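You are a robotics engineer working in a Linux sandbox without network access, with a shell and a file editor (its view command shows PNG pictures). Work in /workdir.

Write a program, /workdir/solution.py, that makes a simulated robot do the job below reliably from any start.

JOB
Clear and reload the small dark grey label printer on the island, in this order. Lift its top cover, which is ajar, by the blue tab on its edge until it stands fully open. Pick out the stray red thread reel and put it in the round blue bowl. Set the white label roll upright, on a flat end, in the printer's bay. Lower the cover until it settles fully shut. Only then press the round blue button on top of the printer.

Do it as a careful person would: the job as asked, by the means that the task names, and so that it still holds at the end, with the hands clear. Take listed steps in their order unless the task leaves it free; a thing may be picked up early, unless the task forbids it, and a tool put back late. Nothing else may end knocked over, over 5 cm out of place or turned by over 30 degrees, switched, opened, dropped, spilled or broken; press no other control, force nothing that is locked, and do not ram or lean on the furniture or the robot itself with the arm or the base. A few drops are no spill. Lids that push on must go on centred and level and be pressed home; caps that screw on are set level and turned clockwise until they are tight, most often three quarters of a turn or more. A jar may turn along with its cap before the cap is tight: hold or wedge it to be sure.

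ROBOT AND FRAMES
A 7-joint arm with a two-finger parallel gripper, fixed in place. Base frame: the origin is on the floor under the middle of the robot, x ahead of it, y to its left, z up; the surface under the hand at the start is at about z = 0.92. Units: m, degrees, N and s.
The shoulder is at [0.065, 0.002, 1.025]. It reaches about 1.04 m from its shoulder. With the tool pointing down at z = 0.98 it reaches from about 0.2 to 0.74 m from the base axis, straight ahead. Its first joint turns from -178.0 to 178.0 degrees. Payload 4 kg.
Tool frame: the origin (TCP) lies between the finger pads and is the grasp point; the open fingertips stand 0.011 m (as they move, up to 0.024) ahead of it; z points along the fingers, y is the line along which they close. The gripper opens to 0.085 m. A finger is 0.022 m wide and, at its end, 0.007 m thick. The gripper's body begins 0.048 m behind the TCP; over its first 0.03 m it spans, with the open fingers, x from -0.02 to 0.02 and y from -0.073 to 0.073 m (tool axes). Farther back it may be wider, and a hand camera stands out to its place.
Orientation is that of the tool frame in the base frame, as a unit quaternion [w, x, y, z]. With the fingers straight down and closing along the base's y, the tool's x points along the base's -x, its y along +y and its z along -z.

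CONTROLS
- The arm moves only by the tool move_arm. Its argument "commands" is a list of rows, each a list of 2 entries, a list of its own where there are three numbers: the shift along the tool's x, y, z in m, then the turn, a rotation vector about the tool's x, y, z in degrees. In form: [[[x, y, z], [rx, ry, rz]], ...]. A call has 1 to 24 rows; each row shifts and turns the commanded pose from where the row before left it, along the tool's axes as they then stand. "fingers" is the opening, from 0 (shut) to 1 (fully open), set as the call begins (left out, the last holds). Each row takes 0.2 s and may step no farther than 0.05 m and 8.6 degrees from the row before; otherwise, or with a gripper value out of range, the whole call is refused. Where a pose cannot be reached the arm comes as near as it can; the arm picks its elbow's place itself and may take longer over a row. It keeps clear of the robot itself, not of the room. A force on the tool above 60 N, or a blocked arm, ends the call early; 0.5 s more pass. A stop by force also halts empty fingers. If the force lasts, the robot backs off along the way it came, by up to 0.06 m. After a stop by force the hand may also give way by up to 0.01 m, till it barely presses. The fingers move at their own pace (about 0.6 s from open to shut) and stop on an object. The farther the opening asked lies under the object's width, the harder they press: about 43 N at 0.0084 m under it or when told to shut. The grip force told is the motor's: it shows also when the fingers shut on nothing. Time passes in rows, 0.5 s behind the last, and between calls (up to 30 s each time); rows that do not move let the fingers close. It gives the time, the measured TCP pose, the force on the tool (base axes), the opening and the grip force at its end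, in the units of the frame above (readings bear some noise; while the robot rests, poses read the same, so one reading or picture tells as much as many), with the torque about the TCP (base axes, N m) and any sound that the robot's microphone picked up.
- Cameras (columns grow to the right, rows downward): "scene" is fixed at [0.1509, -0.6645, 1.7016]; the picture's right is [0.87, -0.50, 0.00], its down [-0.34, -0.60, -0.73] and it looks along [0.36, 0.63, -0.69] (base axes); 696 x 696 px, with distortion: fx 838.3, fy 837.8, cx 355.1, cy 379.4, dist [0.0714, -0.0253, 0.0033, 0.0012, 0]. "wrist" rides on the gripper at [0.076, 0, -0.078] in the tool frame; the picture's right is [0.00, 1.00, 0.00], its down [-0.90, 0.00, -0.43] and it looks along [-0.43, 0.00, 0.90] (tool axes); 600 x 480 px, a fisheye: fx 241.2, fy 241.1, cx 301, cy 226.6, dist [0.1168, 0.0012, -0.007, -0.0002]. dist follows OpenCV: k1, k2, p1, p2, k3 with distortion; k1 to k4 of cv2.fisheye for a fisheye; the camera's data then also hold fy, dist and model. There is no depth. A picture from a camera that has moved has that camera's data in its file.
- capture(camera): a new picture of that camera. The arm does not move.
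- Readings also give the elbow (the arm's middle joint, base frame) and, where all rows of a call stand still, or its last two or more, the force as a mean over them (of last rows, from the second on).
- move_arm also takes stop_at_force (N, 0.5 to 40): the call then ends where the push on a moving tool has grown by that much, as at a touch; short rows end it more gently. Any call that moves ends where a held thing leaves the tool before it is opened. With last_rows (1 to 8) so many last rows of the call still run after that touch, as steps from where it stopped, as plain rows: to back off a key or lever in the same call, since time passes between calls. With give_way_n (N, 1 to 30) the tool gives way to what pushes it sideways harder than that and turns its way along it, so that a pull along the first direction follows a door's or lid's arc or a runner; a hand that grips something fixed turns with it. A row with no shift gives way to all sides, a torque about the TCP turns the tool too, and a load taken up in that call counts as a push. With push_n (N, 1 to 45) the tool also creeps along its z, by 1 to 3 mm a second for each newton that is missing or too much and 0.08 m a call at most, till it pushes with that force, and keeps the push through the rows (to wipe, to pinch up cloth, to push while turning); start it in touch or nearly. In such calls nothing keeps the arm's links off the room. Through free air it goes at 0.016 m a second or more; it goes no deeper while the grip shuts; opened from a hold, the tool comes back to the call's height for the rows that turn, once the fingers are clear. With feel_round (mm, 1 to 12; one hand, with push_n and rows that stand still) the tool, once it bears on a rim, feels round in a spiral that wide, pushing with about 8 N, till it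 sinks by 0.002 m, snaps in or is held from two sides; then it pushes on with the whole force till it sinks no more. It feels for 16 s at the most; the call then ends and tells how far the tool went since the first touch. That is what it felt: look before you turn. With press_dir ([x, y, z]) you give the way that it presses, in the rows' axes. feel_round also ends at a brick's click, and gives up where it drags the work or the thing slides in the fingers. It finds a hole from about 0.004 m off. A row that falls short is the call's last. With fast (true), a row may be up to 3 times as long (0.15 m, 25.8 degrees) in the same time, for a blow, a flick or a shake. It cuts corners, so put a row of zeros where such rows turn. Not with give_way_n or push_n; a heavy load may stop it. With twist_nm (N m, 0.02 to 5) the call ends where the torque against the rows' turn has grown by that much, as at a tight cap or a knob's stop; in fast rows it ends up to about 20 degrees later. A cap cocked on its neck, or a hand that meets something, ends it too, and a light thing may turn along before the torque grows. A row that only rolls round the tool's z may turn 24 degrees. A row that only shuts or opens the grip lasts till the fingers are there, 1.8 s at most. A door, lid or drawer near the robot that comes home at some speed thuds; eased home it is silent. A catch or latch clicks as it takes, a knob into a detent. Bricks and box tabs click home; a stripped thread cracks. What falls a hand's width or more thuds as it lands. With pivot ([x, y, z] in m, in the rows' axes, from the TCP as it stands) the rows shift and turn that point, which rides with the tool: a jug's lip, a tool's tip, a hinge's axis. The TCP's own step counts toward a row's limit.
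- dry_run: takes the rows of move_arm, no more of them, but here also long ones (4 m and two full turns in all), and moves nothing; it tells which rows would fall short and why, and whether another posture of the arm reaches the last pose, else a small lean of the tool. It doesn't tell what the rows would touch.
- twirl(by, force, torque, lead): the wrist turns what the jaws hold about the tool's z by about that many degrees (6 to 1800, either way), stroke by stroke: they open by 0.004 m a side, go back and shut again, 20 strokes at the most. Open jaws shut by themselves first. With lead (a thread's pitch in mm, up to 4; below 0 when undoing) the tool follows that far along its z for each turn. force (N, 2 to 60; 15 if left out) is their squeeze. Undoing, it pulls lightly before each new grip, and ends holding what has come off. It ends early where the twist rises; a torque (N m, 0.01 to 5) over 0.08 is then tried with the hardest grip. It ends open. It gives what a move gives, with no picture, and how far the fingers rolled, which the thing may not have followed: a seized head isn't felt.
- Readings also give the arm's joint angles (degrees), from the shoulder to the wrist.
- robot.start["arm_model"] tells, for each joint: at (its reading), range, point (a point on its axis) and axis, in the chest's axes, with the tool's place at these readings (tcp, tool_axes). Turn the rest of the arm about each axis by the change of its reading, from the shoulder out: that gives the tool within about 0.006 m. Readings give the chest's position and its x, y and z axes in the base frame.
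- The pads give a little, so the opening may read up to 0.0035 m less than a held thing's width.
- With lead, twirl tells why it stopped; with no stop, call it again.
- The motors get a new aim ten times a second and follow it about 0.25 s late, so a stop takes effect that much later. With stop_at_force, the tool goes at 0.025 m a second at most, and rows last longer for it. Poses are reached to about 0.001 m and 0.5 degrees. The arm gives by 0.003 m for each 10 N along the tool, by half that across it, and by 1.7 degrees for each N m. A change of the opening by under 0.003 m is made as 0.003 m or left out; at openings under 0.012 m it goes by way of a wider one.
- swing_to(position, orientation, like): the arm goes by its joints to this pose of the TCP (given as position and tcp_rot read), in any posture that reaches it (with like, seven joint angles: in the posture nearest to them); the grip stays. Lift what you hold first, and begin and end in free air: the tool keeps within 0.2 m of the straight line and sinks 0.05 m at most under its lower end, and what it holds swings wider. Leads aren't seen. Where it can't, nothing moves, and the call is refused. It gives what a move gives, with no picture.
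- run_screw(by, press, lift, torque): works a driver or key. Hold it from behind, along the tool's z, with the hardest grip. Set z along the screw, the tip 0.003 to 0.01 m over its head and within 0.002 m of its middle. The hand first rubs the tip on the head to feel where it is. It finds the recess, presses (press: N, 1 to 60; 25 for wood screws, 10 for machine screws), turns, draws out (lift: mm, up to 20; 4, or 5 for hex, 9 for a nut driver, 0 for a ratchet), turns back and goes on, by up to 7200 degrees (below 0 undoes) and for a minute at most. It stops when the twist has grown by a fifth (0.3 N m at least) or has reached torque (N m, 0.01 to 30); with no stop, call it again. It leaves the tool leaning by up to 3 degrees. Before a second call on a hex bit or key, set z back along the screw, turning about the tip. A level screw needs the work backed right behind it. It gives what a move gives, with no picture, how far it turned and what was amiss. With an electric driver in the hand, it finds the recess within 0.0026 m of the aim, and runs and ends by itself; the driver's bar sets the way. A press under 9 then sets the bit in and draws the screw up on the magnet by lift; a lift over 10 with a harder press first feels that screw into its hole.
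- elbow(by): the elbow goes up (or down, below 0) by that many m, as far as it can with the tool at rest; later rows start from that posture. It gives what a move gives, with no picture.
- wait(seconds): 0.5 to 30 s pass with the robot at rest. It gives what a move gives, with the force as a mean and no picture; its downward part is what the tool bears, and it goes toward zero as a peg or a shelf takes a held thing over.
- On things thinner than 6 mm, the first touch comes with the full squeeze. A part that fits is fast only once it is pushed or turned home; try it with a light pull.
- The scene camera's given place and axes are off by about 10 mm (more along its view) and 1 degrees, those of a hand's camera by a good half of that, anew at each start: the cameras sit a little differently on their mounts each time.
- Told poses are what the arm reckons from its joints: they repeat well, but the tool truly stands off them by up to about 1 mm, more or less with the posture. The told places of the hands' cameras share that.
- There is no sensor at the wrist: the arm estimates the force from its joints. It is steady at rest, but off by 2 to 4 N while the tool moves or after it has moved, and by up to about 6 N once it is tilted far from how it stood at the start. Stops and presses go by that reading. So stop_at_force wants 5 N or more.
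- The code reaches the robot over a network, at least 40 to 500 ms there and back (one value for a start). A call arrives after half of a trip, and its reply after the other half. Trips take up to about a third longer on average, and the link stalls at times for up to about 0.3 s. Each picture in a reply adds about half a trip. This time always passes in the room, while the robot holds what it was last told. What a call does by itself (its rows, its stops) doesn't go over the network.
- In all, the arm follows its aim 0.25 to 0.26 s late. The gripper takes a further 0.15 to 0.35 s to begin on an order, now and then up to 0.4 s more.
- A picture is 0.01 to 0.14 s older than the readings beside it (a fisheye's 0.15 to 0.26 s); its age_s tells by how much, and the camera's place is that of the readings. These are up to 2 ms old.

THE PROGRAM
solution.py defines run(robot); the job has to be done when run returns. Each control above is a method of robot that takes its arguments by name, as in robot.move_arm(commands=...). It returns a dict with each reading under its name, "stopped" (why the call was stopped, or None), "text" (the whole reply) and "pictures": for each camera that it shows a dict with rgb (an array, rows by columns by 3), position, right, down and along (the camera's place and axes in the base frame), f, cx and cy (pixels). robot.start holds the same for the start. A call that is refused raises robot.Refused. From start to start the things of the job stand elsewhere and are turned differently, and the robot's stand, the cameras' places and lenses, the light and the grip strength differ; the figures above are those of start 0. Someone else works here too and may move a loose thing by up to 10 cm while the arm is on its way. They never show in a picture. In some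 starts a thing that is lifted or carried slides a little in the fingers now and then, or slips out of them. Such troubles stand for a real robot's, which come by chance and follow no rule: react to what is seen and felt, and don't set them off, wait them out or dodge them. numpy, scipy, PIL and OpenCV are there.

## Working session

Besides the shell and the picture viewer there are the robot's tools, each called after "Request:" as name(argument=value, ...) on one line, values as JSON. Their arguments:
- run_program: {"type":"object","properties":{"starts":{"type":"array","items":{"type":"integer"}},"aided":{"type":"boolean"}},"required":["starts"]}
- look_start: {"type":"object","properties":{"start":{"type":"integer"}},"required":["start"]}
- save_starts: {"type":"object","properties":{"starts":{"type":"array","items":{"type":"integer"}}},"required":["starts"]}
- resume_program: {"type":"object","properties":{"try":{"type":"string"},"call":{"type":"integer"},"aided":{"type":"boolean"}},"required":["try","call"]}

Start 0 reads:
clock: 0.0
position: [0.3759, 0.014, 1.1756]
tcp_rot: [0.0, -0.001, 1.0, 0.0]
force: [0.0, 0.0, 0.0]
moment: [0.0, 0.0, 0.0]
finger_gap: 0.085
grip_force: 0.0
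joint angles: [106.9, -22.7, 72.8, 83.7, 22.1, 102.4, 149.6]
elbow: [0.1151, -0.1469, 1.4149]
chest position: [0.0002, -0.0001, 1.0249]
chest axes: [[1.0, 0.0, 0.0], [0.0, 1.0, 0.0], [0.0, 0.0, 1.0]]
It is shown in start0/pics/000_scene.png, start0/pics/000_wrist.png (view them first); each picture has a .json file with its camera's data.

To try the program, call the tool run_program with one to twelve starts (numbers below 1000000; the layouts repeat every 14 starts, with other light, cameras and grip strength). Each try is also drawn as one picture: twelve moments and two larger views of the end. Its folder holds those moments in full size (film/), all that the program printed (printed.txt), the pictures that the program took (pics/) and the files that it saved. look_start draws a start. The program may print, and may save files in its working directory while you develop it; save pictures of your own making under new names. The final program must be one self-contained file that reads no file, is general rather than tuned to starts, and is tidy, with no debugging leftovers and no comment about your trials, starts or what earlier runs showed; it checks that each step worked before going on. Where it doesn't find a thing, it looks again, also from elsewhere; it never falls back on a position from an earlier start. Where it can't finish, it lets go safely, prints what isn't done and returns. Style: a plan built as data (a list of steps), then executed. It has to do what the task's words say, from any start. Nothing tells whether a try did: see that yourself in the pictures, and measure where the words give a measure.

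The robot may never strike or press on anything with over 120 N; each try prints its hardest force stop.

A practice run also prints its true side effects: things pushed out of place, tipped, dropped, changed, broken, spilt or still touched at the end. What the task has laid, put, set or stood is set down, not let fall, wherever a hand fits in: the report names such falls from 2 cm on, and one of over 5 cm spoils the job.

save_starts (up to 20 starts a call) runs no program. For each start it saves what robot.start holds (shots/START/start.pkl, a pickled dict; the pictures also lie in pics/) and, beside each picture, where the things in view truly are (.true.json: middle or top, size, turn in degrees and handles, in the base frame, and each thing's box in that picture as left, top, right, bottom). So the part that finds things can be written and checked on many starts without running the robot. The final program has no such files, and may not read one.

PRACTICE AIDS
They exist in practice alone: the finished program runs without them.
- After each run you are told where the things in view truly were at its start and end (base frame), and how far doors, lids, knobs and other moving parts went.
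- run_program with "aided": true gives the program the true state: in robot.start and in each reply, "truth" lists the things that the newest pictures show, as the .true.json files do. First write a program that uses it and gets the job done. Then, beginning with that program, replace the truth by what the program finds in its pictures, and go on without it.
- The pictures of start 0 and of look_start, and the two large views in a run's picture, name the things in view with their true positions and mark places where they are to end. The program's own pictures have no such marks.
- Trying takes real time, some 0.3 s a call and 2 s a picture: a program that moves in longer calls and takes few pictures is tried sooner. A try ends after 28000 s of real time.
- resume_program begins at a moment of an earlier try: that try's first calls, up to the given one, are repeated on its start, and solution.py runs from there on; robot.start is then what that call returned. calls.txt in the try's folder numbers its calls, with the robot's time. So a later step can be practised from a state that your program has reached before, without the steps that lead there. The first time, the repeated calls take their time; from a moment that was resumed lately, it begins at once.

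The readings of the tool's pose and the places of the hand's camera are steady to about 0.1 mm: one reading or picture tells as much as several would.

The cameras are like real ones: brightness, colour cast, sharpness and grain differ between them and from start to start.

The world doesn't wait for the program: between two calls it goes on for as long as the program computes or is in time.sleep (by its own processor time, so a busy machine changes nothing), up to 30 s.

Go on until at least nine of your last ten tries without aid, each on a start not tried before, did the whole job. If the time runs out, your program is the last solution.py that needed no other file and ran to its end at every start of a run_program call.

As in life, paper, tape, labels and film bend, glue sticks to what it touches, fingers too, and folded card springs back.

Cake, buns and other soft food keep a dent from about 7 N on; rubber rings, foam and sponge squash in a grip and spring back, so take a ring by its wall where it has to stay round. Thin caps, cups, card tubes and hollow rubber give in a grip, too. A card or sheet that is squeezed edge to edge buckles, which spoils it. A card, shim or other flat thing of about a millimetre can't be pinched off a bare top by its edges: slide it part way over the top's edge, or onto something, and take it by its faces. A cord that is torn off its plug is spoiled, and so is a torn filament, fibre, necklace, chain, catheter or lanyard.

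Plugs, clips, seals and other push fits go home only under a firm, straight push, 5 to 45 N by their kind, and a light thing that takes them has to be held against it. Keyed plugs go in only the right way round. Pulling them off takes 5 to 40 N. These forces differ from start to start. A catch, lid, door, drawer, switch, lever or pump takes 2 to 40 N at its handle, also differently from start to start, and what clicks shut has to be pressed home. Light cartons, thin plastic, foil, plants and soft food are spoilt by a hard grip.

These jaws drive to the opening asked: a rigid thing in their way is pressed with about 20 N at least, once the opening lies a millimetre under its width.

```bash
cd /workdir; ls -laR . | head -50; cat start0/pics/*.json; nproc; free -g; python3 -c "import cv2, scipy, numpy; print(cv2.__version__, scipy.__version__, numpy.__version__)"; pip list 2>/dev/null
```

```text
.:
total 16
drwxr-xr-x  4 agent agent 4096 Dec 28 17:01 .
drwxr-xr-x 22 root  root  4096 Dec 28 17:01 ..
drwxr-xr-x  2 agent agent 4096 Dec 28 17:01 pics
drwxr-xr-x  3 agent agent 4096 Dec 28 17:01 start0

./pics:
total 8
drwxr-xr-x 2 agent agent 4096 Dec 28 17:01 .
drwxr-xr-x 4 agent agent 4096 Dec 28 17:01 ..

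./start0:
total 12
drwxr-xr-x 3 agent agent 4096 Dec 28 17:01 .
drwxr-xr-x 4 agent agent 4096 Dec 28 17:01 ..
drwxr-xr-x 2 agent agent 4096 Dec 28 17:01 pics

./start0/pics:
total 1116
drwxr-xr-x 2 agent agent   4096 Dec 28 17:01 .
drwxr-xr-x 3 agent agent   4096 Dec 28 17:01 ..
-rw-r--r-- 1 agent agent    277 Jan  1  1970 000_scene.json
-rw-r--r-- 1 agent agent 725747 Jan  1  1970 000_scene.png
-rw-r--r-- 1 agent agent    268 Jan  1  1970 000_wrist.json
-rw-r--r-- 1 agent agent 395137 Jan  1  1970 000_wrist.png
{"position": [0.1509, -0.6645, 1.7016], "right": [0.8688, -0.4951, 0.0], "down": [-0.3406, -0.5977, -0.7258], "along": [0.3593, 0.6306, -0.6879], "f": 838.3, "cx": 355.1, "cy": 379.4, "fy": 837.8, "dist": [0.0714, -0.0253, 0.0033, 0.0012, 0], "model": "radial", "age_s": 0.114}{"position": [0.2994, 0.0134, 1.2536], "right": [-0.0023, 1.0, 0.0], "down": [0.9029, 0.0021, 0.4297], "along": [0.4297, 0.0011, -0.9029], "f": 241.2, "cx": 301.0, "cy": 226.6, "fy": 241.1, "dist": [0.1168, 0.0012, -0.007, -0.0002], "model": "fisheye", "age_s": 0.203}2
               total        used        free      shared  buff/cache   available
Mem:               3           0           3           0           0           3
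Swap:              0           0           0
4.12.0 1.16.1 2.3.5
```

View /workdir/start0/pics/000_scene.png

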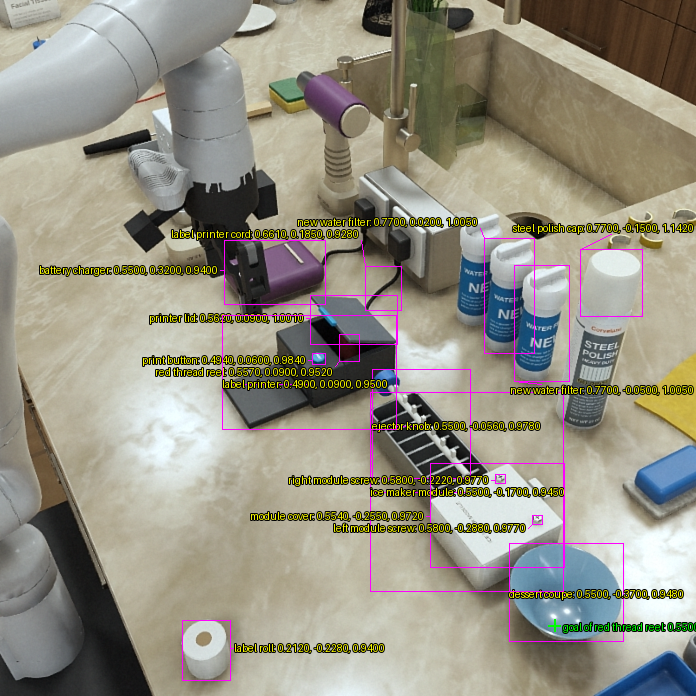

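View /workdir/start0/pics/000_wrist.png

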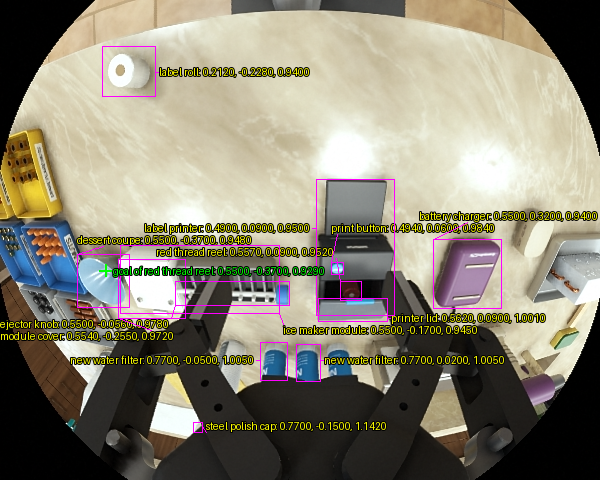

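Request:
save_starts(starts=[0,1,2,3,4,5,6,7,8,9,10,11,12,13,14,15,16,17,18,19])

```text
shots/0: start.pkl, pics/000_scene.true.json, pics/000_wrist.true.json
shots/1: start.pkl, pics/000_scene.true.json, pics/000_wrist.true.json
shots/2: start.pkl, pics/000_scene.true.json, pics/000_wrist.true.json
shots/3: start.pkl, pics/000_scene.true.json, pics/000_wrist.true.json
shots/4: start.pkl, pics/000_scene.true.json, pics/000_wrist.true.json
shots/5: start.pkl, pics/000_scene.true.json, pics/000_wrist.true.json
shots/6: start.pkl, pics/000_scene.true.json, pics/000_wrist.true.json
shots/7: start.pkl, pics/000_scene.true.json, pics/000_wrist.true.json
shots/8: start.pkl, pics/000_scene.true.json, pics/000_wrist.true.json
shots/9: start.pkl, pics/000_scene.true.json, pics/000_wrist.true.json
shots/10: start.pkl, pics/000_scene.true.json, pics/000_wrist.true.json
shots/11: start.pkl, pics/000_scene.true.json, pics/000_wrist.true.json
shots/12: start.pkl, pics/000_scene.true.json, pics/000_wrist.true.json
shots/13: start.pkl, pics/000_scene.true.json, pics/000_wrist.true.json
shots/14: start.pkl, pics/000_scene.true.json, pics/000_wrist.true.json
shots/15: start.pkl, pics/000_scene.true.json, pics/000_wrist.true.json
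shots/16: start.pkl, pics/000_scene.true.json, pics/000_wrist.true.json
shots/17: start.pkl, pics/000_scene.true.json, pics/000_wrist.true.json
shots/18: start.pkl, pics/000_scene.true.json, pics/000_wrist.true.json
shots/19: start.pkl, pics/000_scene.true.json, pics/000_wrist.true.json
```

```bash
cd /workdir; ls shots/0 shots/0/pics; python3 -c "
import json
for c in ['scene','wrist']:
    d=json.load(open(f'shots/0/pics/000_{c}.true.json'))
    print(type(d))
    for t in (d if isinstance(d,list) else d.items()): print(t)
import pickle
s=pickle.load(open('shots/0/start.pkl','rb'))
for k,v in s.items():
    if k!='pictures': print(k,v)
for k,v in s['pictures'].items(): print(k,{a:(b if a!='rgb' else b.shape) for a,b in v.items()})
"
```

```text
shots/0:
pics
start.pkl

shots/0/pics:
000_scene.json
000_scene.png
000_scene.true.json
000_wrist.json
000_wrist.png
000_wrist.true.json
<class 'dict'>
('time_s', 0.0)
('things', [{'name': 'printer lid', 'centre': [0.562, 0.09, 1.001], 'handles': [[0.526, 0.09, 1.022]], 'moves': 'turns', 'axis': [0.0, 1.0, 0.0], 'pivot': [0.6, 0.09, 0.983], 'now': 25.0, 'shut_open': [0.0, 110.0], 'box': [310, 295, 397, 344]}, {'name': 'red thread reel', 'centre': [0.557, 0.09, 0.952], 'size': [0.028, 0.028, 0.04], 'yaw': 0.0, 'tilt': 0, 'foot_top_z': [0.932, 0.972], 'box': [339, 334, 359, 361]}, {'name': 'dessert coupe', 'centre': [0.55, -0.37, 0.948], 'size': [0.11, 0.107, 0.056], 'yaw': 0.0, 'tilt': 0, 'foot_top_z': [0.92, 0.976], 'box': [509, 543, 623, 641]}, {'name': 'label roll', 'centre': [0.212, -0.228, 0.94], 'size': [0.044, 0.044, 0.04], 'yaw': -171.0, 'tilt': 0, 'foot_top_z': [0.92, 0.96], 'box': [182, 620, 230, 680]}, {'name': 'print button', 'centre': [0.494, 0.06, 0.984], 'moves': 'slides', 'axis': [0.0, 0.0, -1.0], 'now': -0.0, 'shut_open':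 [0.0, 0.003], 'box': [312, 353, 325, 364]}, {'name': 'ejector knob', 'centre': [0.55, -0.056, 0.978], 'handles': [[0.55, -0.021, 0.978]], 'moves': 'turns', 'axis': [0.0, 1.0, 0.0], 'pivot': [0.55, -0.17, 0.978], 'now': 0.0, 'shut_open': [0.0, 360.0], 'box': [372, 369, 470, 478]}, {'name': 'label printer', 'centre': [0.49, 0.09, 0.95], 'size': [0.11, 0.22, 0.06], 'yaw': -90.0, 'tilt': 0, 'foot_top_z': [0.92, 0.98], 'box': [222, 315, 396, 429]}, {'name': 'ice maker module', 'centre': [0.55, -0.17, 0.945], 'size': [0.27, 0.11, 0.05], 'yaw': 90.0, 'tilt': 0, 'foot_top_z': [0.92, 0.97], 'box': [370, 392, 563, 591]}, {'name': 'right module screw', 'centre': [0.58, -0.222, 0.977], 'moves': 'turns', 'axis': [0.0, 0.0, 1.0], 'pivot': [0.58, -0.222, 0.974], 'now': -0.0, 'shut_open': [0.0, 1080.0], 'box': [495, 474, 505, 483]}, {'name': 'module cover', 'centre': [0.554, -0.255, 0.972], 'handles': [[0.612, -0.255, 0.975]], 'moves': 'turns', 'axis': [0.0, -1.0, 0.0], 'pivot': [0.495, -0.17, 0.972], 'now': -0.0, 'shut_open': [0.0, 120.0], 'box': [430, 463, 564, 567]}, {'name': 'left module screw', 'centre': [0.58, -0.288, 0.977], 'moves': 'turns', 'axis': [0.0, 0.0, 1.0], 'pivot': [0.58, -0.288, 0.974], 'now': -0.0, 'shut_open': [0.0, 1080.0], 'box': [532, 515, 542, 524]}, {'name': 'label printer cord', 'centre': [0.661, 0.185, 0.928], 'corners': [[0.715, 0.22, 0.932], [0.6, 0.12, 0.928], [0.6, 0.12, 0.928], [0.719, 0.219, 0.946]], 'top_z': 0.96, 'box': [365, 266, 401, 310]}, {'name': 'battery charger', 'centre': [0.55, 0.32, 0.94], 'size': [0.1, 0.14, 0.04], 'yaw': -90.0, 'tilt': 0, 'foot_top_z': [0.92, 0.96], 'box': [224, 240, 325, 304]}, {'name': 'steel polish cap', 'centre': [0.77, -0.15, 1.142], 'size': [0.061, 0.058, 0.044], 'yaw': -90.0, 'tilt': 0, 'foot_top_z': [1.12, 1.164],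 'box': [580, 249, 642, 316]}, {'name': 'new water filter', 'centre': [0.77, 0.02, 1.005], 'size': [0.058, 0.058, 0.17], 'yaw': 0.0, 'tilt': 0, 'foot_top_z': [0.92, 1.09], 'box': [484, 238, 534, 353]}, {'name': 'new water filter', 'centre': [0.77, -0.05, 1.005], 'size': [0.058, 0.058, 0.17], 'yaw': 0.0, 'tilt': 0, 'foot_top_z': [0.92, 1.09], 'box': [514, 265, 569, 381]}])
<class 'dict'>
('time_s', 0.0)
('things', [{'name': 'printer lid', 'centre': [0.562, 0.09, 1.001], 'handles': [[0.526, 0.09, 1.022]], 'moves': 'turns', 'axis': [0.0, 1.0, 0.0], 'pivot': [0.6, 0.09, 0.983], 'now': 25.0, 'shut_open': [0.0, 110.0], 'box': [318, 298, 387, 321]}, {'name': 'red thread reel', 'centre': [0.557, 0.09, 0.952], 'size': [0.028, 0.028, 0.04], 'yaw': 0.0, 'tilt': 0, 'foot_top_z': [0.932, 0.972], 'box': [340, 281, 361, 300]}, {'name': 'dessert coupe', 'centre': [0.55, -0.37, 0.948], 'size': [0.11, 0.107, 0.056], 'yaw': 0.0, 'tilt': 0, 'foot_top_z': [0.92, 0.976], 'box': [77, 254, 129, 307]}, {'name': 'label roll', 'centre': [0.212, -0.228, 0.94], 'size': [0.044, 0.044, 0.04], 'yaw': -171.0, 'tilt': 0, 'foot_top_z': [0.92, 0.96], 'box': [102, 46, 155, 96]}, {'name': 'print button', 'centre': [0.494, 0.06, 0.984], 'moves': 'slides', 'axis': [0.0, 0.0, -1.0], 'now': -0.0, 'shut_open': [0.0, 0.003], 'box': [331, 262, 343, 274]}, {'name': 'ejector knob', 'centre': [0.55, -0.056, 0.978], 'handles': [[0.55, -0.021, 0.978]], 'moves': 'turns', 'axis': [0.0, 1.0, 0.0], 'pivot': [0.55, -0.17, 0.978], 'now': 0.0, 'shut_open': [0.0, 360.0], 'box': [175, 281, 289, 305]}, {'name': 'label printer', 'centre': [0.49, 0.09, 0.95], 'size': [0.11, 0.22, 0.06], 'yaw': -90.0, 'tilt': 0, 'foot_top_z': [0.92, 0.98], 'box': [316, 179, 394, 315]}, {'name': 'ice maker module', 'centre': [0.55, -0.17, 0.945], 'size':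 [0.27, 0.11, 0.05], 'yaw': 90.0, 'tilt': 0, 'foot_top_z': [0.92, 0.97], 'box': [120, 245, 279, 313]}, {'name': 'right module screw', 'centre': [0.58, -0.222, 0.977], 'moves': 'turns', 'axis': [0.0, 0.0, 1.0], 'pivot': [0.58, -0.222, 0.974], 'now': -0.0, 'shut_open': [0.0, 1080.0]}, {'name': 'module cover', 'centre': [0.554, -0.255, 0.972], 'handles': [[0.612, -0.255, 0.975]], 'moves': 'turns', 'axis': [0.0, -1.0, 0.0], 'pivot': [0.495, -0.17, 0.972], 'now': -0.0, 'shut_open': [0.0, 120.0], 'box': [118, 259, 185, 318]}, {'name': 'left module screw', 'centre': [0.58, -0.288, 0.977], 'moves': 'turns', 'axis': [0.0, 0.0, 1.0], 'pivot': [0.58, -0.288, 0.974], 'now': -0.0, 'shut_open': [0.0, 1080.0]}, {'name': 'label printer cord', 'centre': [0.661, 0.185, 0.928], 'corners': [[0.715, 0.22, 0.932], [0.6, 0.12, 0.928], [0.6, 0.12, 0.928], [0.719, 0.219, 0.946]], 'top_z': 0.96}, {'name': 'battery charger', 'centre': [0.55, 0.32, 0.94], 'size': [0.1, 0.14, 0.04], 'yaw': -90.0, 'tilt': 0, 'foot_top_z': [0.92, 0.96], 'box': [433, 239, 501, 308]}, {'name': 'steel polish cap', 'centre': [0.77, -0.15, 1.142], 'size': [0.061, 0.058, 0.044], 'yaw': -90.0, 'tilt': 0, 'foot_top_z': [1.12, 1.164], 'box': [193, 422, 202, 432]}, {'name': 'new water filter', 'centre': [0.77, 0.02, 1.005], 'size': [0.058, 0.058, 0.17], 'yaw': 0.0, 'tilt': 0, 'foot_top_z': [0.92, 1.09], 'box': [296, 344, 320, 381]}, {'name': 'new water filter', 'centre': [0.77, -0.05, 1.005], 'size': [0.058, 0.058, 0.17], 'yaw': 0.0, 'tilt': 0, 'foot_top_z': [0.92, 1.09], 'box': [260, 342, 287, 380]}])
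stopped None
text clock: 0.0
position: [0.3759, 0.014, 1.1756]
tcp_rot: [0.0, -0.001, 1.0, 0.0]
force: [0.0, 0.0, 0.0]
moment: [0.0, 0.0, 0.0]
finger_gap: 0.085
grip_force: 0.0
joint angles: [106.9, -22.7, 72.8, 83.7, 22.1, 102.4, 149.6]
elbow: [0.1151, -0.1469, 1.4149]
chest position: [0.0002, -0.0001, 1.0249]
chest axes: [[1.0, 0.0, 0.0], [0.0, 1.0, 0.0], [0.0, 0.0, 1.0]]
clock 0.0
position [0.3759, 0.014, 1.1756]
tcp_rot [0.0, -0.001, 1.0, 0.0]
force [0.0, 0.0, 0.0]
moment [0.0, 0.0, 0.0]
finger_gap 0.085
grip_force 0.0
joint angles [106.9, -22.7, 72.8, 83.7, 22.1, 102.4, 149.6]
elbow [0.1151, -0.1469, 1.4149]
chest position [0.0002, -0.0001, 1.0249]
chest axes [[1.0, 0.0, 0.0], [0.0, 1.0, 0.0], [0.0, 0.0, 1.0]]
arm_model {'at': [106.93, -22.68, 72.83, 83.73, 22.11, 102.36, 149.63], 'range': [[-175.0, 175.0], [-126.0, 126.0], [-175.0, 175.0], [2.0, 145.0], [-175.0, 175.0], [-117.0, 117.0], [-175.0, 175.0]], 'point': [[0.06, 0.0, -0.1284], [0.0651, 0.0016, 0.0], [0.0949, -0.0742, 0.1941], [0.1151, -0.1469, 0.3906], [0.2871, -0.0389, 0.4375], [0.3762, 0.0137, 0.4602], [0.376, 0.014, 0.2927]], 'axis': [[0.0, 0.0, 1.0], [-0.9566, -0.2913, 0.0], [-0.1123, 0.3688, -0.9227], [-0.5391, 0.7574, 0.3684], [-0.842, -0.4953, -0.2139], [-0.5072, 0.8618, 0.0008], [0.0005, -0.0006, 1.0]], 'slides': [False, False, False, False, False, False, False], 'tcp': [0.376, 0.0141, 0.1507], 'tool_axes': [[-1.0, -0.0019, 0.0005], [-0.0019, 1.0, 0.0006], [-0.0005, 0.0006, -1.0]]}
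scene {'position': array([ 0.1509, -0.6645,  1.7016]), 'right': array([ 0.8688, -0.4951,  0.    ]), 'down': array([-0.3406, -0.5977, -0.7258]), 'along': array([ 0.3593,  0.6306, -0.6879]), 'f': 838.3, 'cx': 355.1, 'cy': 379.4, 'fy': 837.8, 'dist': array([ 0.0714, -0.0253,  0.0033,  0.0012,  0.    ]), 'model': 'radial', 'age_s': 0.114, 'rgb': (696, 696, 3)}
wrist {'position': array([0.2994, 0.0134, 1.2536]), 'right': array([-0.0023,  1.    ,  0.    ]), 'down': array([0.9029, 0.0021, 0.4297]), 'along': array([ 0.4297,  0.0011, -0.9029]), 'f': 241.2, 'cx': 301.0, 'cy': 226.6, 'fy': 241.1, 'dist': array([ 0.1168,  0.0012, -0.007 , -0.0002]), 'model': 'fisheye', 'age_s': 0.203, 'rgb': (480, 600, 3)}
```

```bash
cd /workdir; cat > show_truth.py <<'E'
import json,pickle,sys
for i in map(int,sys.argv[1:]):
    T={}
    for c in ['scene','wrist']:
        for t in json.load(open(f'shots/{i}/pics/000_{c}.true.json'))['things']:
            T.setdefault(t['name'],dict(t,seen=[]))
            if 'box' in t: T[t['name']]['seen'].append(c)
    s=pickle.load(open(f'shots/{i}/start.pkl','rb'))
    print('==',i,s['position'],s['tcp_rot'],s['joint angles'],s['chest position'],s['pictures']['scene']['position'], s['pictures']['scene']['rgb'].shape, s['pictures']['wrist']['rgb'].shape)
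    for n,t in T.items():
        if any(k in n for k in ['printer lid','reel','roll','print button','coupe','bowl']) or n=='label printer':
            print('  ',n,{k:v for k,v in t.items() if k not in('name','box','moves','foot_top_z')})
    print('   others:',[n for n in T if not any(k in n for k in ['print','reel','roll','coupe','bowl'])])
E
python3 show_truth.py $(seq 0 15)
```

```text
== 0 [0.3759, 0.014, 1.1756] [0.0, -0.001, 1.0, 0.0] [106.9, -22.7, 72.8, 83.7, 22.1, 102.4, 149.6] [0.0002, -0.0001, 1.0249] [ 0.1509 -0.6645  1.7016] (696, 696, 3) (480, 600, 3)
   printer lid {'centre': [0.562, 0.09, 1.001], 'handles': [[0.526, 0.09, 1.022]], 'axis': [0.0, 1.0, 0.0], 'pivot': [0.6, 0.09, 0.983], 'now': 25.0, 'shut_open': [0.0, 110.0], 'seen': ['scene', 'wrist']}
   red thread reel {'centre': [0.557, 0.09, 0.952], 'size': [0.028, 0.028, 0.04], 'yaw': 0.0, 'tilt': 0, 'seen': ['scene', 'wrist']}
   dessert coupe {'centre': [0.55, -0.37, 0.948], 'size': [0.11, 0.107, 0.056], 'yaw': 0.0, 'tilt': 0, 'seen': ['scene', 'wrist']}
   label roll {'centre': [0.212, -0.228, 0.94], 'size': [0.044, 0.044, 0.04], 'yaw': -171.0, 'tilt': 0, 'seen': ['scene', 'wrist']}
   print button {'centre': [0.494, 0.06, 0.984], 'axis': [0.0, 0.0, -1.0], 'now': -0.0, 'shut_open': [0.0, 0.003], 'seen': ['scene', 'wrist']}
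   label printer {'centre': [0.49, 0.09, 0.95], 'size': [0.11, 0.22, 0.06], 'yaw': -90.0, 'tilt': 0, 'seen': ['scene', 'wrist']}
   others: ['ejector knob', 'ice maker module', 'right module screw', 'module cover', 'left module screw', 'battery charger', 'steel polish cap', 'new water filter']
== 1 [0.3338, -0.1738, 1.1757] [0.0, 0.0, 1.0, 0.0] [-23.7, 1.5, 9.3, 81.3, -0.2, 97.3, -147.1] [0.0001, 0.0, 1.0248] [0.3116 0.8622 1.6699] (696, 696, 3) (480, 600, 3)
   printer lid {'centre': [0.612, 0.09, 1.001], 'handles': [[0.576, 0.09, 1.022]], 'axis': [0.0, 1.0, 0.0], 'pivot': [0.65, 0.09, 0.983], 'now': 25.0, 'shut_open': [0.0, 110.0], 'seen': ['scene']}
   red thread reel {'centre': [0.607, 0.09, 0.952], 'size': [0.028, 0.028, 0.04], 'yaw': 0.0, 'tilt': 0, 'seen': ['scene']}
   dessert coupe {'centre': [0.6, -0.37, 0.948], 'size': [0.11, 0.107, 0.056], 'yaw': 0.0, 'tilt': 0, 'seen': ['scene', 'wrist']}
   label roll {'centre': [0.503, -0.337, 0.94], 'size': [0.044, 0.044, 0.04], 'yaw': -170.0, 'tilt': 0, 'seen': ['scene', 'wrist']}
   print button {'centre': [0.544, 0.06, 0.984], 'axis': [0.0, 0.0, -1.0], 'now': -0.0, 'shut_open': [0.0, 0.003], 'seen': ['scene']}
   label printer {'centre': [0.54, 0.09, 0.95], 'size': [0.11, 0.22, 0.06], 'yaw': -90.0, 'tilt': 0, 'seen': ['scene', 'wrist']}
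   others: ['module cover', 'ejector knob', 'ice maker module', 'right module screw', 'left module screw', 'spare flare nut']
== 2 [0.3769, 0.0009, 1.1757] [0.0, 0.0, 1.0, 0.0] [106.3, -24.6, 71.6, 83.7, 23.9, 103.3, 149.4] [-0.0, -0.0001, 1.0248] [ 0.379  -0.8172  1.5663] (696, 696, 3) (480, 600, 3)
   printer lid {'centre': [0.612, 0.09, 1.001], 'handles': [[0.576, 0.09, 1.022]], 'axis': [0.0, 1.0, 0.0], 'pivot': [0.65, 0.09, 0.983], 'now': 25.0, 'shut_open': [0.0, 110.0], 'seen': ['scene', 'wrist']}
   red thread reel {'centre': [0.607, 0.09, 0.952], 'size': [0.028, 0.028, 0.04], 'yaw': 0.0, 'tilt': 0, 'seen': ['scene', 'wrist']}
   dessert coupe {'centre': [0.6, -0.37, 0.948], 'size': [0.11, 0.107, 0.056], 'yaw': 0.0, 'tilt': 0, 'seen': ['scene', 'wrist']}
   label roll {'centre': [0.47, -0.11, 0.94], 'size': [0.044, 0.044, 0.04], 'yaw': 114.0, 'tilt': 0, 'seen': ['scene', 'wrist']}
   print button {'centre': [0.544, 0.06, 0.984], 'axis': [0.0, 0.0, -1.0], 'now': -0.0, 'shut_open': [0.0, 0.003], 'seen': ['scene', 'wrist']}
   label printer {'centre': [0.54, 0.09, 0.95], 'size': [0.11, 0.22, 0.06], 'yaw': -90.0, 'tilt': 0, 'seen': ['scene', 'wrist']}
   others: ['ejector knob', 'ice maker module', 'right module screw', 'module cover', 'left module screw']
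== 3 [0.3644, -0.0939, 1.1761] [0.001, 0.001, 1.0, 0.0] [-7.0, 0.6, 10.6, 82.1, -0.1, 97.2, -162.5] [0.0, -0.0001, 1.0248] [0.3119 0.475  1.6238] (696, 696, 3) (480, 600, 3)
   printer lid {'centre': [0.612, 0.09, 1.001], 'handles': [[0.576, 0.09, 1.022]], 'axis': [0.0, 1.0, 0.0], 'pivot': [0.65, 0.09, 0.983], 'now': 25.0, 'shut_open': [0.0, 110.0], 'seen': ['scene', 'wrist']}
   red thread reel {'centre': [0.607, 0.09, 0.952], 'size': [0.028, 0.028, 0.04], 'yaw': 0.0, 'tilt': 0, 'seen': ['scene']}
   dessert coupe {'centre': [0.551, -0.389, 0.948], 'size': [0.11, 0.107, 0.056], 'yaw': -172.0, 'tilt': 0, 'seen': ['scene', 'wrist']}
   label roll {'centre': [0.379, -0.082, 0.94], 'size': [0.044, 0.044, 0.04], 'yaw': -168.0, 'tilt': 0, 'seen': ['scene', 'wrist']}
   printer roll bay {'top': [0.607, 0.09, 0.932], 'size': [0.08, 0.06], 'yaw': -90.0, 'seen': []}
   print button {'centre': [0.544, 0.06, 0.984], 'axis': [0.0, 0.0, -1.0], 'now': -0.0, 'shut_open': [0.0, 0.003], 'seen': ['scene']}
   label printer {'centre': [0.54, 0.09, 0.95], 'size': [0.11, 0.22, 0.06], 'yaw': -90.0, 'tilt': 0, 'seen': ['scene', 'wrist']}
   others: ['ejector knob', 'ice maker module', 'module cover', 'right module screw', 'left module screw']
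== 4 [0.3687, -0.0734, 1.1756] [0.0, 0.0, 1.0, 0.0] [-2.6, 0.5, 11.1, 82.3, -0.1, 97.3, -166.2] [0.0001, -0.0, 1.0249] [ 0.4847 -1.2015  1.7331] (696, 696, 3) (480, 600, 3)
   printer lid {'centre': [0.612, 0.04, 1.001], 'handles': [[0.576, 0.04, 1.022]], 'axis': [0.0, 1.0, 0.0], 'pivot': [0.65, 0.04, 0.983], 'now': 25.0, 'shut_open': [0.0, 110.0], 'seen': ['scene', 'wrist']}
   red thread reel {'centre': [0.607, 0.04, 0.952], 'size': [0.028, 0.028, 0.04], 'yaw': 0.0, 'tilt': 0, 'seen': ['scene', 'wrist']}
   dessert coupe {'centre': [0.449, -0.296, 0.948], 'size': [0.11, 0.107, 0.056], 'yaw': 90.0, 'tilt': 0, 'seen': ['scene', 'wrist']}
   label roll {'centre': [0.376, -0.438, 0.94], 'size': [0.044, 0.044, 0.04], 'yaw': 86.0, 'tilt': 0, 'seen': ['scene', 'wrist']}
   print button {'centre': [0.544, 0.01, 0.984], 'axis': [0.0, 0.0, -1.0], 'now': -0.0, 'shut_open': [0.0, 0.003], 'seen': ['scene', 'wrist']}
   label printer {'centre': [0.54, 0.04, 0.95], 'size': [0.11, 0.22, 0.06], 'yaw': -90.0, 'tilt': 0, 'seen': ['scene', 'wrist']}
   others: ['ejector knob', 'ice maker module', 'right module screw', 'module cover', 'left module screw']
== 5 [0.353, -0.1296, 1.1758] [0.0, 0.0, 1.0, 0.0] [-14.1, 0.9, 10.3, 81.8, -0.2, 97.3, -155.7] [-0.0001, 0.0001, 1.0249] [0.201  0.5274 1.5598] (696, 696, 3) (480, 600, 3)
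   printer lid {'centre': [0.612, 0.14, 1.001], 'handles': [[0.576, 0.14, 1.022]], 'axis': [0.0, 1.0, 0.0], 'pivot': [0.65, 0.14, 0.983], 'now': 25.0, 'shut_open': [0.0, 110.0], 'seen': ['scene', 'wrist']}
   red thread reel {'centre': [0.607, 0.14, 0.952], 'size': [0.028, 0.028, 0.04], 'yaw': 0.0, 'tilt': 0, 'seen': ['scene', 'wrist']}
   dessert coupe {'centre': [0.6, -0.32, 0.948], 'size': [0.11, 0.107, 0.056], 'yaw': 0.0, 'tilt': 0, 'seen': ['scene', 'wrist']}
   label roll {'centre': [0.481, -0.348, 0.94], 'size': [0.044, 0.044, 0.04], 'yaw': 176.0, 'tilt': 0, 'seen': ['scene', 'wrist']}
   printer roll bay {'top': [0.607, 0.14, 0.932], 'size': [0.08, 0.06], 'yaw': -90.0, 'seen': []}
   print button {'centre': [0.544, 0.11, 0.984], 'axis': [0.0, 0.0, -1.0], 'now': -0.0, 'shut_open': [0.0, 0.003], 'seen': ['scene', 'wrist']}
   label printer {'centre': [0.54, 0.14, 0.95], 'size': [0.11, 0.22, 0.06], 'yaw': -90.0, 'tilt': 0, 'seen': ['scene', 'wrist']}
   others: ['module cover', 'ejector knob', 'right module screw', 'ice maker module', 'left module screw', 'spare flare nut']
== 6 [0.4336, 0.154, 1.1758] [0.0, -0.002, 1.0, 0.001] [0.4, 15.3, -31.6, 67.1, 8.0, 99.6, 150.5] [0.0, 0.0, 1.0248] [ 0.4427 -0.709   1.6757] (696, 696, 3) (480, 600, 3)
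   printer lid {'centre': [0.562, 0.14, 1.001], 'handles': [[0.526, 0.14, 1.022]], 'axis': [0.0, 1.0, 0.0], 'pivot': [0.6, 0.14, 0.983], 'now': 25.0, 'shut_open': [0.0, 110.0], 'seen': ['scene', 'wrist']}
   red thread reel {'centre': [0.557, 0.14, 0.952], 'size': [0.028, 0.028, 0.04], 'yaw': 0.0, 'tilt': 0, 'seen': ['scene', 'wrist']}
   dessert coupe {'centre': [0.499, -0.326, 0.948], 'size': [0.11, 0.107, 0.056], 'yaw': 90.0, 'tilt': 0, 'seen': ['scene', 'wrist']}
   label roll {'centre': [0.25, -0.097, 0.94], 'size': [0.044, 0.044, 0.04], 'yaw': 75.0, 'tilt': 0, 'seen': ['scene', 'wrist']}
   printer roll bay {'top': [0.557, 0.14, 0.932], 'size': [0.08, 0.06], 'yaw': -90.0, 'seen': []}
   print button {'centre': [0.494, 0.11, 0.984], 'axis': [0.0, 0.0, -1.0], 'now': -0.0, 'shut_open': [0.0, 0.003], 'seen': ['scene', 'wrist']}
   label printer {'centre': [0.49, 0.14, 0.95], 'size': [0.11, 0.22, 0.06], 'yaw': -90.0, 'tilt': 0, 'seen': ['scene', 'wrist']}
   others: ['ejector knob', 'battery charger', 'new water filter', 'ice maker module', 'battery charger plug']
== 7 [0.3611, 0.1082, 1.2051] [0.001, 0.002, 1.0, 0.001] [124.2, -18.2, 77.9, 77.2, 18.5, 105.7, 138.2] [-0.0001, 0.0, 1.0248] [ 0.1943 -0.5784  1.7932] (696, 696, 3) (480, 600, 3)
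   printer lid {'centre': [0.562, 0.09, 1.001], 'handles': [[0.526, 0.09, 1.022]], 'axis': [0.0, 1.0, 0.0], 'pivot': [0.6, 0.09, 0.983], 'now': 25.0, 'shut_open': [0.0, 110.0], 'seen': ['scene', 'wrist']}
   red thread reel {'centre': [0.557, 0.09, 0.952], 'size': [0.028, 0.028, 0.04], 'yaw': 0.0, 'tilt': 0, 'seen': ['scene', 'wrist']}
   dessert coupe {'centre': [0.399, -0.334, 0.948], 'size': [0.11, 0.107, 0.056], 'yaw': -1.0, 'tilt': 0, 'seen': ['scene', 'wrist']}
   label roll {'centre': [0.236, -0.125, 0.94], 'size': [0.044, 0.044, 0.04], 'yaw': 152.0, 'tilt': 0, 'seen': ['scene', 'wrist']}
   printer roll bay {'top': [0.557, 0.09, 0.932], 'size': [0.08, 0.06], 'yaw': -90.0, 'seen': []}
   print button {'centre': [0.494, 0.06, 0.984], 'axis': [0.0, 0.0, -1.0], 'now': -0.0, 'shut_open': [0.0, 0.003], 'seen': ['scene', 'wrist']}
   label printer {'centre': [0.49, 0.09, 0.95], 'size': [0.11, 0.22, 0.06], 'yaw': -90.0, 'tilt': 0, 'seen': ['scene', 'wrist']}
   others: ['ejector knob', 'battery charger', 'ice maker module', 'spare battery']
== 8 [0.2862, -0.244, 1.1757] [0.0, 0.001, 1.0, 0.0] [-34.1, 2.5, 14.2, 80.2, -0.6, 97.3, -131.8] [0.0, -0.0002, 1.0248] [ 0.4285 -0.6913  1.7624] (696, 696, 3) (480, 600, 3)
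   printer lid {'centre': [0.612, 0.04, 1.001], 'handles': [[0.576, 0.04, 1.022]], 'axis': [0.0, 1.0, 0.0], 'pivot': [0.65, 0.04, 0.983], 'now': 25.0, 'shut_open': [0.0, 110.0], 'seen': ['scene']}
   red thread reel {'centre': [0.607, 0.04, 0.952], 'size': [0.028, 0.028, 0.04], 'yaw': 0.0, 'tilt': 0, 'seen': ['scene']}
   dessert coupe {'centre': [0.6, -0.42, 0.948], 'size': [0.11, 0.107, 0.056], 'yaw': 0.0, 'tilt': 0, 'seen': ['scene', 'wrist']}
   label roll {'centre': [0.494, -0.305, 0.94], 'size': [0.044, 0.044, 0.04], 'yaw': -163.0, 'tilt': 0, 'seen': ['scene', 'wrist']}
   printer roll bay {'top': [0.607, 0.04, 0.932], 'size': [0.08, 0.06], 'yaw': -90.0, 'seen': []}
   print button {'centre': [0.544, 0.01, 0.984], 'axis': [0.0, 0.0, -1.0], 'now': -0.0, 'shut_open': [0.0, 0.003], 'seen': ['scene']}
   others: ['module cover', 'spare flare nut', 'ejector knob', 'ice maker module', 'right module screw', 'left module screw']
== 9 [0.3562, -0.1212, 1.1761] [0.001, -0.001, 1.0, 0.0] [-6.5, 0.6, 16.4, 82.1, -0.2, 97.2, -157.0] [0.0, -0.0001, 1.0249] [ 0.2509 -0.849   2.0788] (696, 696, 3) (480, 600, 3)
   printer lid {'centre': [0.562, 0.14, 1.001], 'handles': [[0.526, 0.14, 1.022]], 'axis': [0.0, 1.0, 0.0], 'pivot': [0.6, 0.14, 0.983], 'now': 25.0, 'shut_open': [0.0, 110.0], 'seen': ['scene', 'wrist']}
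   red thread reel {'centre': [0.557, 0.14, 0.952], 'size': [0.028, 0.028, 0.04], 'yaw': 0.0, 'tilt': 0, 'seen': ['scene', 'wrist']}
   dessert coupe {'centre': [0.514, -0.342, 0.948], 'size': [0.11, 0.107, 0.056], 'yaw': -87.0, 'tilt': 0, 'seen': ['scene', 'wrist']}
   label roll {'centre': [0.189, -0.397, 0.94], 'size': [0.044, 0.044, 0.04], 'yaw': 49.0, 'tilt': 0, 'seen': ['scene', 'wrist']}
   printer roll bay {'top': [0.557, 0.14, 0.932], 'size': [0.08, 0.06], 'yaw': -90.0, 'seen': []}
   print button {'centre': [0.494, 0.11, 0.984], 'axis': [0.0, 0.0, -1.0], 'now': -0.0, 'shut_open': [0.0, 0.003], 'seen': ['scene', 'wrist']}
   label printer {'centre': [0.49, 0.14, 0.95], 'size': [0.11, 0.22, 0.06], 'yaw': -90.0, 'tilt': 0, 'seen': ['scene', 'wrist']}
   others: ['module cover', 'ejector knob', 'right module screw', 'ice maker module', 'left module screw', 'spare flare nut', 'wire nut']
== 10 [0.2499, 0.2808, 1.1755] [0.0, 0.0, 1.0, 0.0] [64.4, 3.5, 9.6, 79.1, -0.6, 97.4, 125.1] [0.0, 0.0001, 1.0248] [ 0.0665 -0.4365  1.7367] (696, 696, 3) (480, 600, 3)
   printer lid {'centre': [0.612, 0.14, 1.001], 'handles': [[0.576, 0.14, 1.022]], 'axis': [0.0, 1.0, 0.0], 'pivot': [0.65, 0.14, 0.983], 'now': 25.0, 'shut_open': [0.0, 110.0], 'seen': ['scene', 'wrist']}
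   red thread reel {'centre': [0.607, 0.14, 0.952], 'size': [0.028, 0.028, 0.04], 'yaw': 0.0, 'tilt': 0, 'seen': ['scene', 'wrist']}
   dessert coupe {'centre': [0.6, -0.32, 0.948], 'size': [0.11, 0.107, 0.056], 'yaw': 0.0, 'tilt': 0, 'seen': ['scene', 'wrist']}
   label roll {'centre': [0.256, -0.274, 0.94], 'size': [0.044, 0.044, 0.04], 'yaw': -179.0, 'tilt': 0, 'seen': ['scene', 'wrist']}
   printer roll bay {'top': [0.607, 0.14, 0.932], 'size': [0.08, 0.06], 'yaw': -90.0, 'seen': []}
   print button {'centre': [0.544, 0.11, 0.984], 'axis': [0.0, 0.0, -1.0], 'now': -0.0, 'shut_open': [0.0, 0.003], 'seen': ['scene', 'wrist']}
   label printer {'centre': [0.54, 0.14, 0.95], 'size': [0.11, 0.22, 0.06], 'yaw': -90.0, 'tilt': 0, 'seen': ['scene', 'wrist']}
   others: ['spare battery', 'battery charger']
== 11 [0.375, -0.0346, 1.2181] [0.001, 0.0, 1.0, 0.0] [105.0, -25.1, 71.4, 74.6, 25.7, 111.7, 154.7] [0.0001, -0.0001, 1.0247] [-0.0153 -1.136   2.2686] (696, 696, 3) (480, 600, 3)
   printer lid {'centre': [0.562, 0.09, 1.001], 'handles': [[0.526, 0.09, 1.022]], 'axis': [0.0, 1.0, 0.0], 'pivot': [0.6, 0.09, 0.983], 'now': 25.0, 'shut_open': [0.0, 110.0], 'seen': ['scene', 'wrist']}
   red thread reel {'centre': [0.557, 0.09, 0.952], 'size': [0.028, 0.028, 0.04], 'yaw': 0.0, 'tilt': 0, 'seen': ['scene', 'wrist']}
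   dessert coupe {'centre': [0.512, -0.381, 0.948], 'size': [0.11, 0.107, 0.056], 'yaw': -4.0, 'tilt': 0, 'seen': ['scene', 'wrist']}
   label roll {'centre': [0.433, -0.273, 0.94], 'size': [0.044, 0.044, 0.04], 'yaw': -142.0, 'tilt': 0, 'seen': ['scene', 'wrist']}
   printer roll bay {'top': [0.557, 0.09, 0.932], 'size': [0.08, 0.06], 'yaw': -90.0, 'seen': []}
   print button {'centre': [0.494, 0.06, 0.984], 'axis': [0.0, 0.0, -1.0], 'now': -0.0, 'shut_open': [0.0, 0.003], 'seen': ['scene', 'wrist']}
   label printer {'centre': [0.49, 0.09, 0.95], 'size': [0.11, 0.22, 0.06], 'yaw': -90.0, 'tilt': 0, 'seen': ['scene', 'wrist']}
   others: ['ejector knob', 'ice maker module', 'right module screw', 'module cover', 'left module screw', 'steel polish cap', 'new water filter']
== 12 [0.2829, 0.248, 1.1759] [0.0, 0.0, 1.0, 0.0] [49.7, 2.9, 2.0, 79.7, -0.1, 97.4, 132.3] [0.0001, -0.0, 1.0249] [ 0.0704 -0.5541  1.6813] (696, 696, 3) (480, 600, 3)
   printer lid {'centre': [0.562, 0.09, 1.001], 'handles': [[0.526, 0.09, 1.022]], 'axis': [0.0, 1.0, 0.0], 'pivot': [0.6, 0.09, 0.983], 'now': 25.0, 'shut_open': [0.0, 110.0], 'seen': ['scene', 'wrist']}
   red thread reel {'centre': [0.557, 0.09, 0.952], 'size': [0.028, 0.028, 0.04], 'yaw': 0.0, 'tilt': 0, 'seen': ['scene', 'wrist']}
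   dessert coupe {'centre': [0.55, -0.37, 0.948], 'size': [0.11, 0.107, 0.056], 'yaw': 0.0, 'tilt': 0, 'seen': ['scene', 'wrist']}
   label roll {'centre': [0.373, -0.115, 0.94], 'size': [0.044, 0.044, 0.04], 'yaw': -119.0, 'tilt': 0, 'seen': ['scene', 'wrist']}
   printer roll bay {'top': [0.557, 0.09, 0.932], 'size': [0.08, 0.06], 'yaw': -90.0, 'seen': []}
   print button {'centre': [0.494, 0.06, 0.984], 'axis': [0.0, 0.0, -1.0], 'now': -0.0, 'shut_open': [0.0, 0.003], 'seen': ['scene']}
   label printer {'centre': [0.49, 0.09, 0.95], 'size': [0.11, 0.22, 0.06], 'yaw': -90.0, 'tilt': 0, 'seen': ['scene', 'wrist']}
   others: ['spare battery', 'battery charger']
== 13 [0.3308, 0.1792, 1.1754] [0.0, 0.0, 1.0, 0.0] [22.4, 2.1, -11.4, 80.7, 0.5, 97.3, 146.2] [-0.0001, 0.0001, 1.025] [ 0.2367 -0.6224  1.7291] (696, 696, 3) (480, 600, 3)
   printer lid {'centre': [0.612, 0.04, 1.001], 'handles': [[0.576, 0.04, 1.022]], 'axis': [0.0, 1.0, 0.0], 'pivot': [0.65, 0.04, 0.983], 'now': 25.0, 'shut_open': [0.0, 110.0], 'seen': ['scene', 'wrist']}
   red thread reel {'centre': [0.607, 0.04, 0.952], 'size': [0.028, 0.028, 0.04], 'yaw': 0.0, 'tilt': 0, 'seen': ['scene', 'wrist']}
   dessert coupe {'centre': [0.6, -0.42, 0.948], 'size': [0.11, 0.107, 0.056], 'yaw': 0.0, 'tilt': 0, 'seen': ['scene', 'wrist']}
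   label roll {'centre': [0.311, -0.219, 0.94], 'size': [0.044, 0.044, 0.04], 'yaw': -138.0, 'tilt': 0, 'seen': ['scene', 'wrist']}
   printer roll bay {'top': [0.607, 0.04, 0.932], 'size': [0.08, 0.06], 'yaw': -90.0, 'seen': []}
   print button {'centre': [0.544, 0.01, 0.984], 'axis': [0.0, 0.0, -1.0], 'now': -0.0, 'shut_open': [0.0, 0.003], 'seen': ['scene']}
   label printer {'centre': [0.54, 0.04, 0.95], 'size': [0.11, 0.22, 0.06], 'yaw': -90.0, 'tilt': 0, 'seen': ['scene', 'wrist']}
   others: ['battery charger', 'spare battery', 'ejector knob']
== 14 [0.3715, 0.0613, 1.2229] [0.001, 0.0, 1.0, 0.0] [124.2, -26.1, 70.7, 73.4, 27.0, 113.3, 135.9] [-0.0001, -0.0001, 1.0249] [ 0.0535 -0.7689  2.0593] (696, 696, 3) (480, 600, 3)
   printer lid {'centre': [0.562, 0.09, 1.001], 'handles': [[0.526, 0.09, 1.022]], 'axis': [0.0, 1.0, 0.0], 'pivot': [0.6, 0.09, 0.983], 'now': 25.0, 'shut_open': [0.0, 110.0], 'seen': ['scene', 'wrist']}
   red thread reel {'centre': [0.557, 0.09, 0.952], 'size': [0.028, 0.028, 0.04], 'yaw': 0.0, 'tilt': 0, 'seen': ['scene', 'wrist']}
   dessert coupe {'centre': [0.55, -0.37, 0.948], 'size': [0.11, 0.107, 0.056], 'yaw': 0.0, 'tilt': 0, 'seen': ['scene', 'wrist']}
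   label roll {'centre': [0.212, -0.228, 0.94], 'size': [0.044, 0.044, 0.04], 'yaw': -171.0, 'tilt': 0, 'seen': ['scene', 'wrist']}
   printer roll bay {'top': [0.557, 0.09, 0.932], 'size': [0.08, 0.06], 'yaw': -90.0, 'seen': []}
   print button {'centre': [0.494, 0.06, 0.984], 'axis': [0.0, 0.0, -1.0], 'now': -0.0, 'shut_open': [0.0, 0.003], 'seen': ['scene', 'wrist']}
   label printer {'centre': [0.49, 0.09, 0.95], 'size': [0.11, 0.22, 0.06], 'yaw': -90.0, 'tilt': 0, 'seen': ['scene', 'wrist']}
   others: ['ejector knob', 'ice maker module', 'battery charger', 'right module screw', 'module cover']
== 15 [0.3749, -0.0341, 1.1758] [0.0, -0.001, 1.0, 0.0] [-123.5, -29.7, -68.4, 80.7, -29.1, 108.7, -132.0] [0.0, -0.0, 1.0246] [ 0.1808 -0.5992  1.7265] (696, 696, 3) (480, 600, 3)
   printer lid {'centre': [0.612, 0.09, 1.001], 'handles': [[0.576, 0.09, 1.022]], 'axis': [0.0, 1.0, 0.0], 'pivot': [0.65, 0.09, 0.983], 'now': 25.0, 'shut_open': [0.0, 110.0], 'seen': ['scene', 'wrist']}
   red thread reel {'centre': [0.607, 0.09, 0.952], 'size': [0.028, 0.028, 0.04], 'yaw': 0.0, 'tilt': 0, 'seen': ['scene', 'wrist']}
   dessert coupe {'centre': [0.6, -0.37, 0.948], 'size': [0.11, 0.107, 0.056], 'yaw': 0.0, 'tilt': 0, 'seen': ['scene', 'wrist']}
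   label roll {'centre': [0.503, -0.337, 0.94], 'size': [0.044, 0.044, 0.04], 'yaw': -170.0, 'tilt': 0, 'seen': ['scene', 'wrist']}
   printer roll bay {'top': [0.607, 0.09, 0.932], 'size': [0.08, 0.06], 'yaw': -90.0, 'seen': []}
   print button {'centre': [0.544, 0.06, 0.984], 'axis': [0.0, 0.0, -1.0], 'now': -0.0, 'shut_open': [0.0, 0.003], 'seen': ['scene', 'wrist']}
   label printer {'centre': [0.54, 0.09, 0.95], 'size': [0.11, 0.22, 0.06], 'yaw': -90.0, 'tilt': 0, 'seen': ['scene', 'wrist']}
   others: ['ejector knob', 'ice maker module', 'right module screw', 'module cover', 'left module screw']
```

```bash
cd /workdir; mkdir -p my; python3 -c "
from PIL import Image
import pickle
for name,rng in [('a',range(0,6)),('b',range(6,12)),('c',range(12,18))]:
    W=Image.new('RGB',(3*696,2*696))
    for k,i in enumerate(rng):
        s=pickle.load(open(f'shots/{i}/start.pkl','rb'))
        W.paste(Image.fromarray(s['pictures']['scene']['rgb']),((k%3)*696,(k//3)*696))
    W.save(f'my/scenes_{name}.png')
    W=Image.new('RGB',(3*600,2*480))
    for k,i in enumerate(rng):
        s=pickle.load(open(f'shots/{i}/start.pkl','rb'))
        W.paste(Image.fromarray(s['pictures']['wrist']['rgb']),((k%3)*600,(k//3)*480))
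    W.save(f'my/wrists_{name}.png')
"
```

```text
(no output)
```

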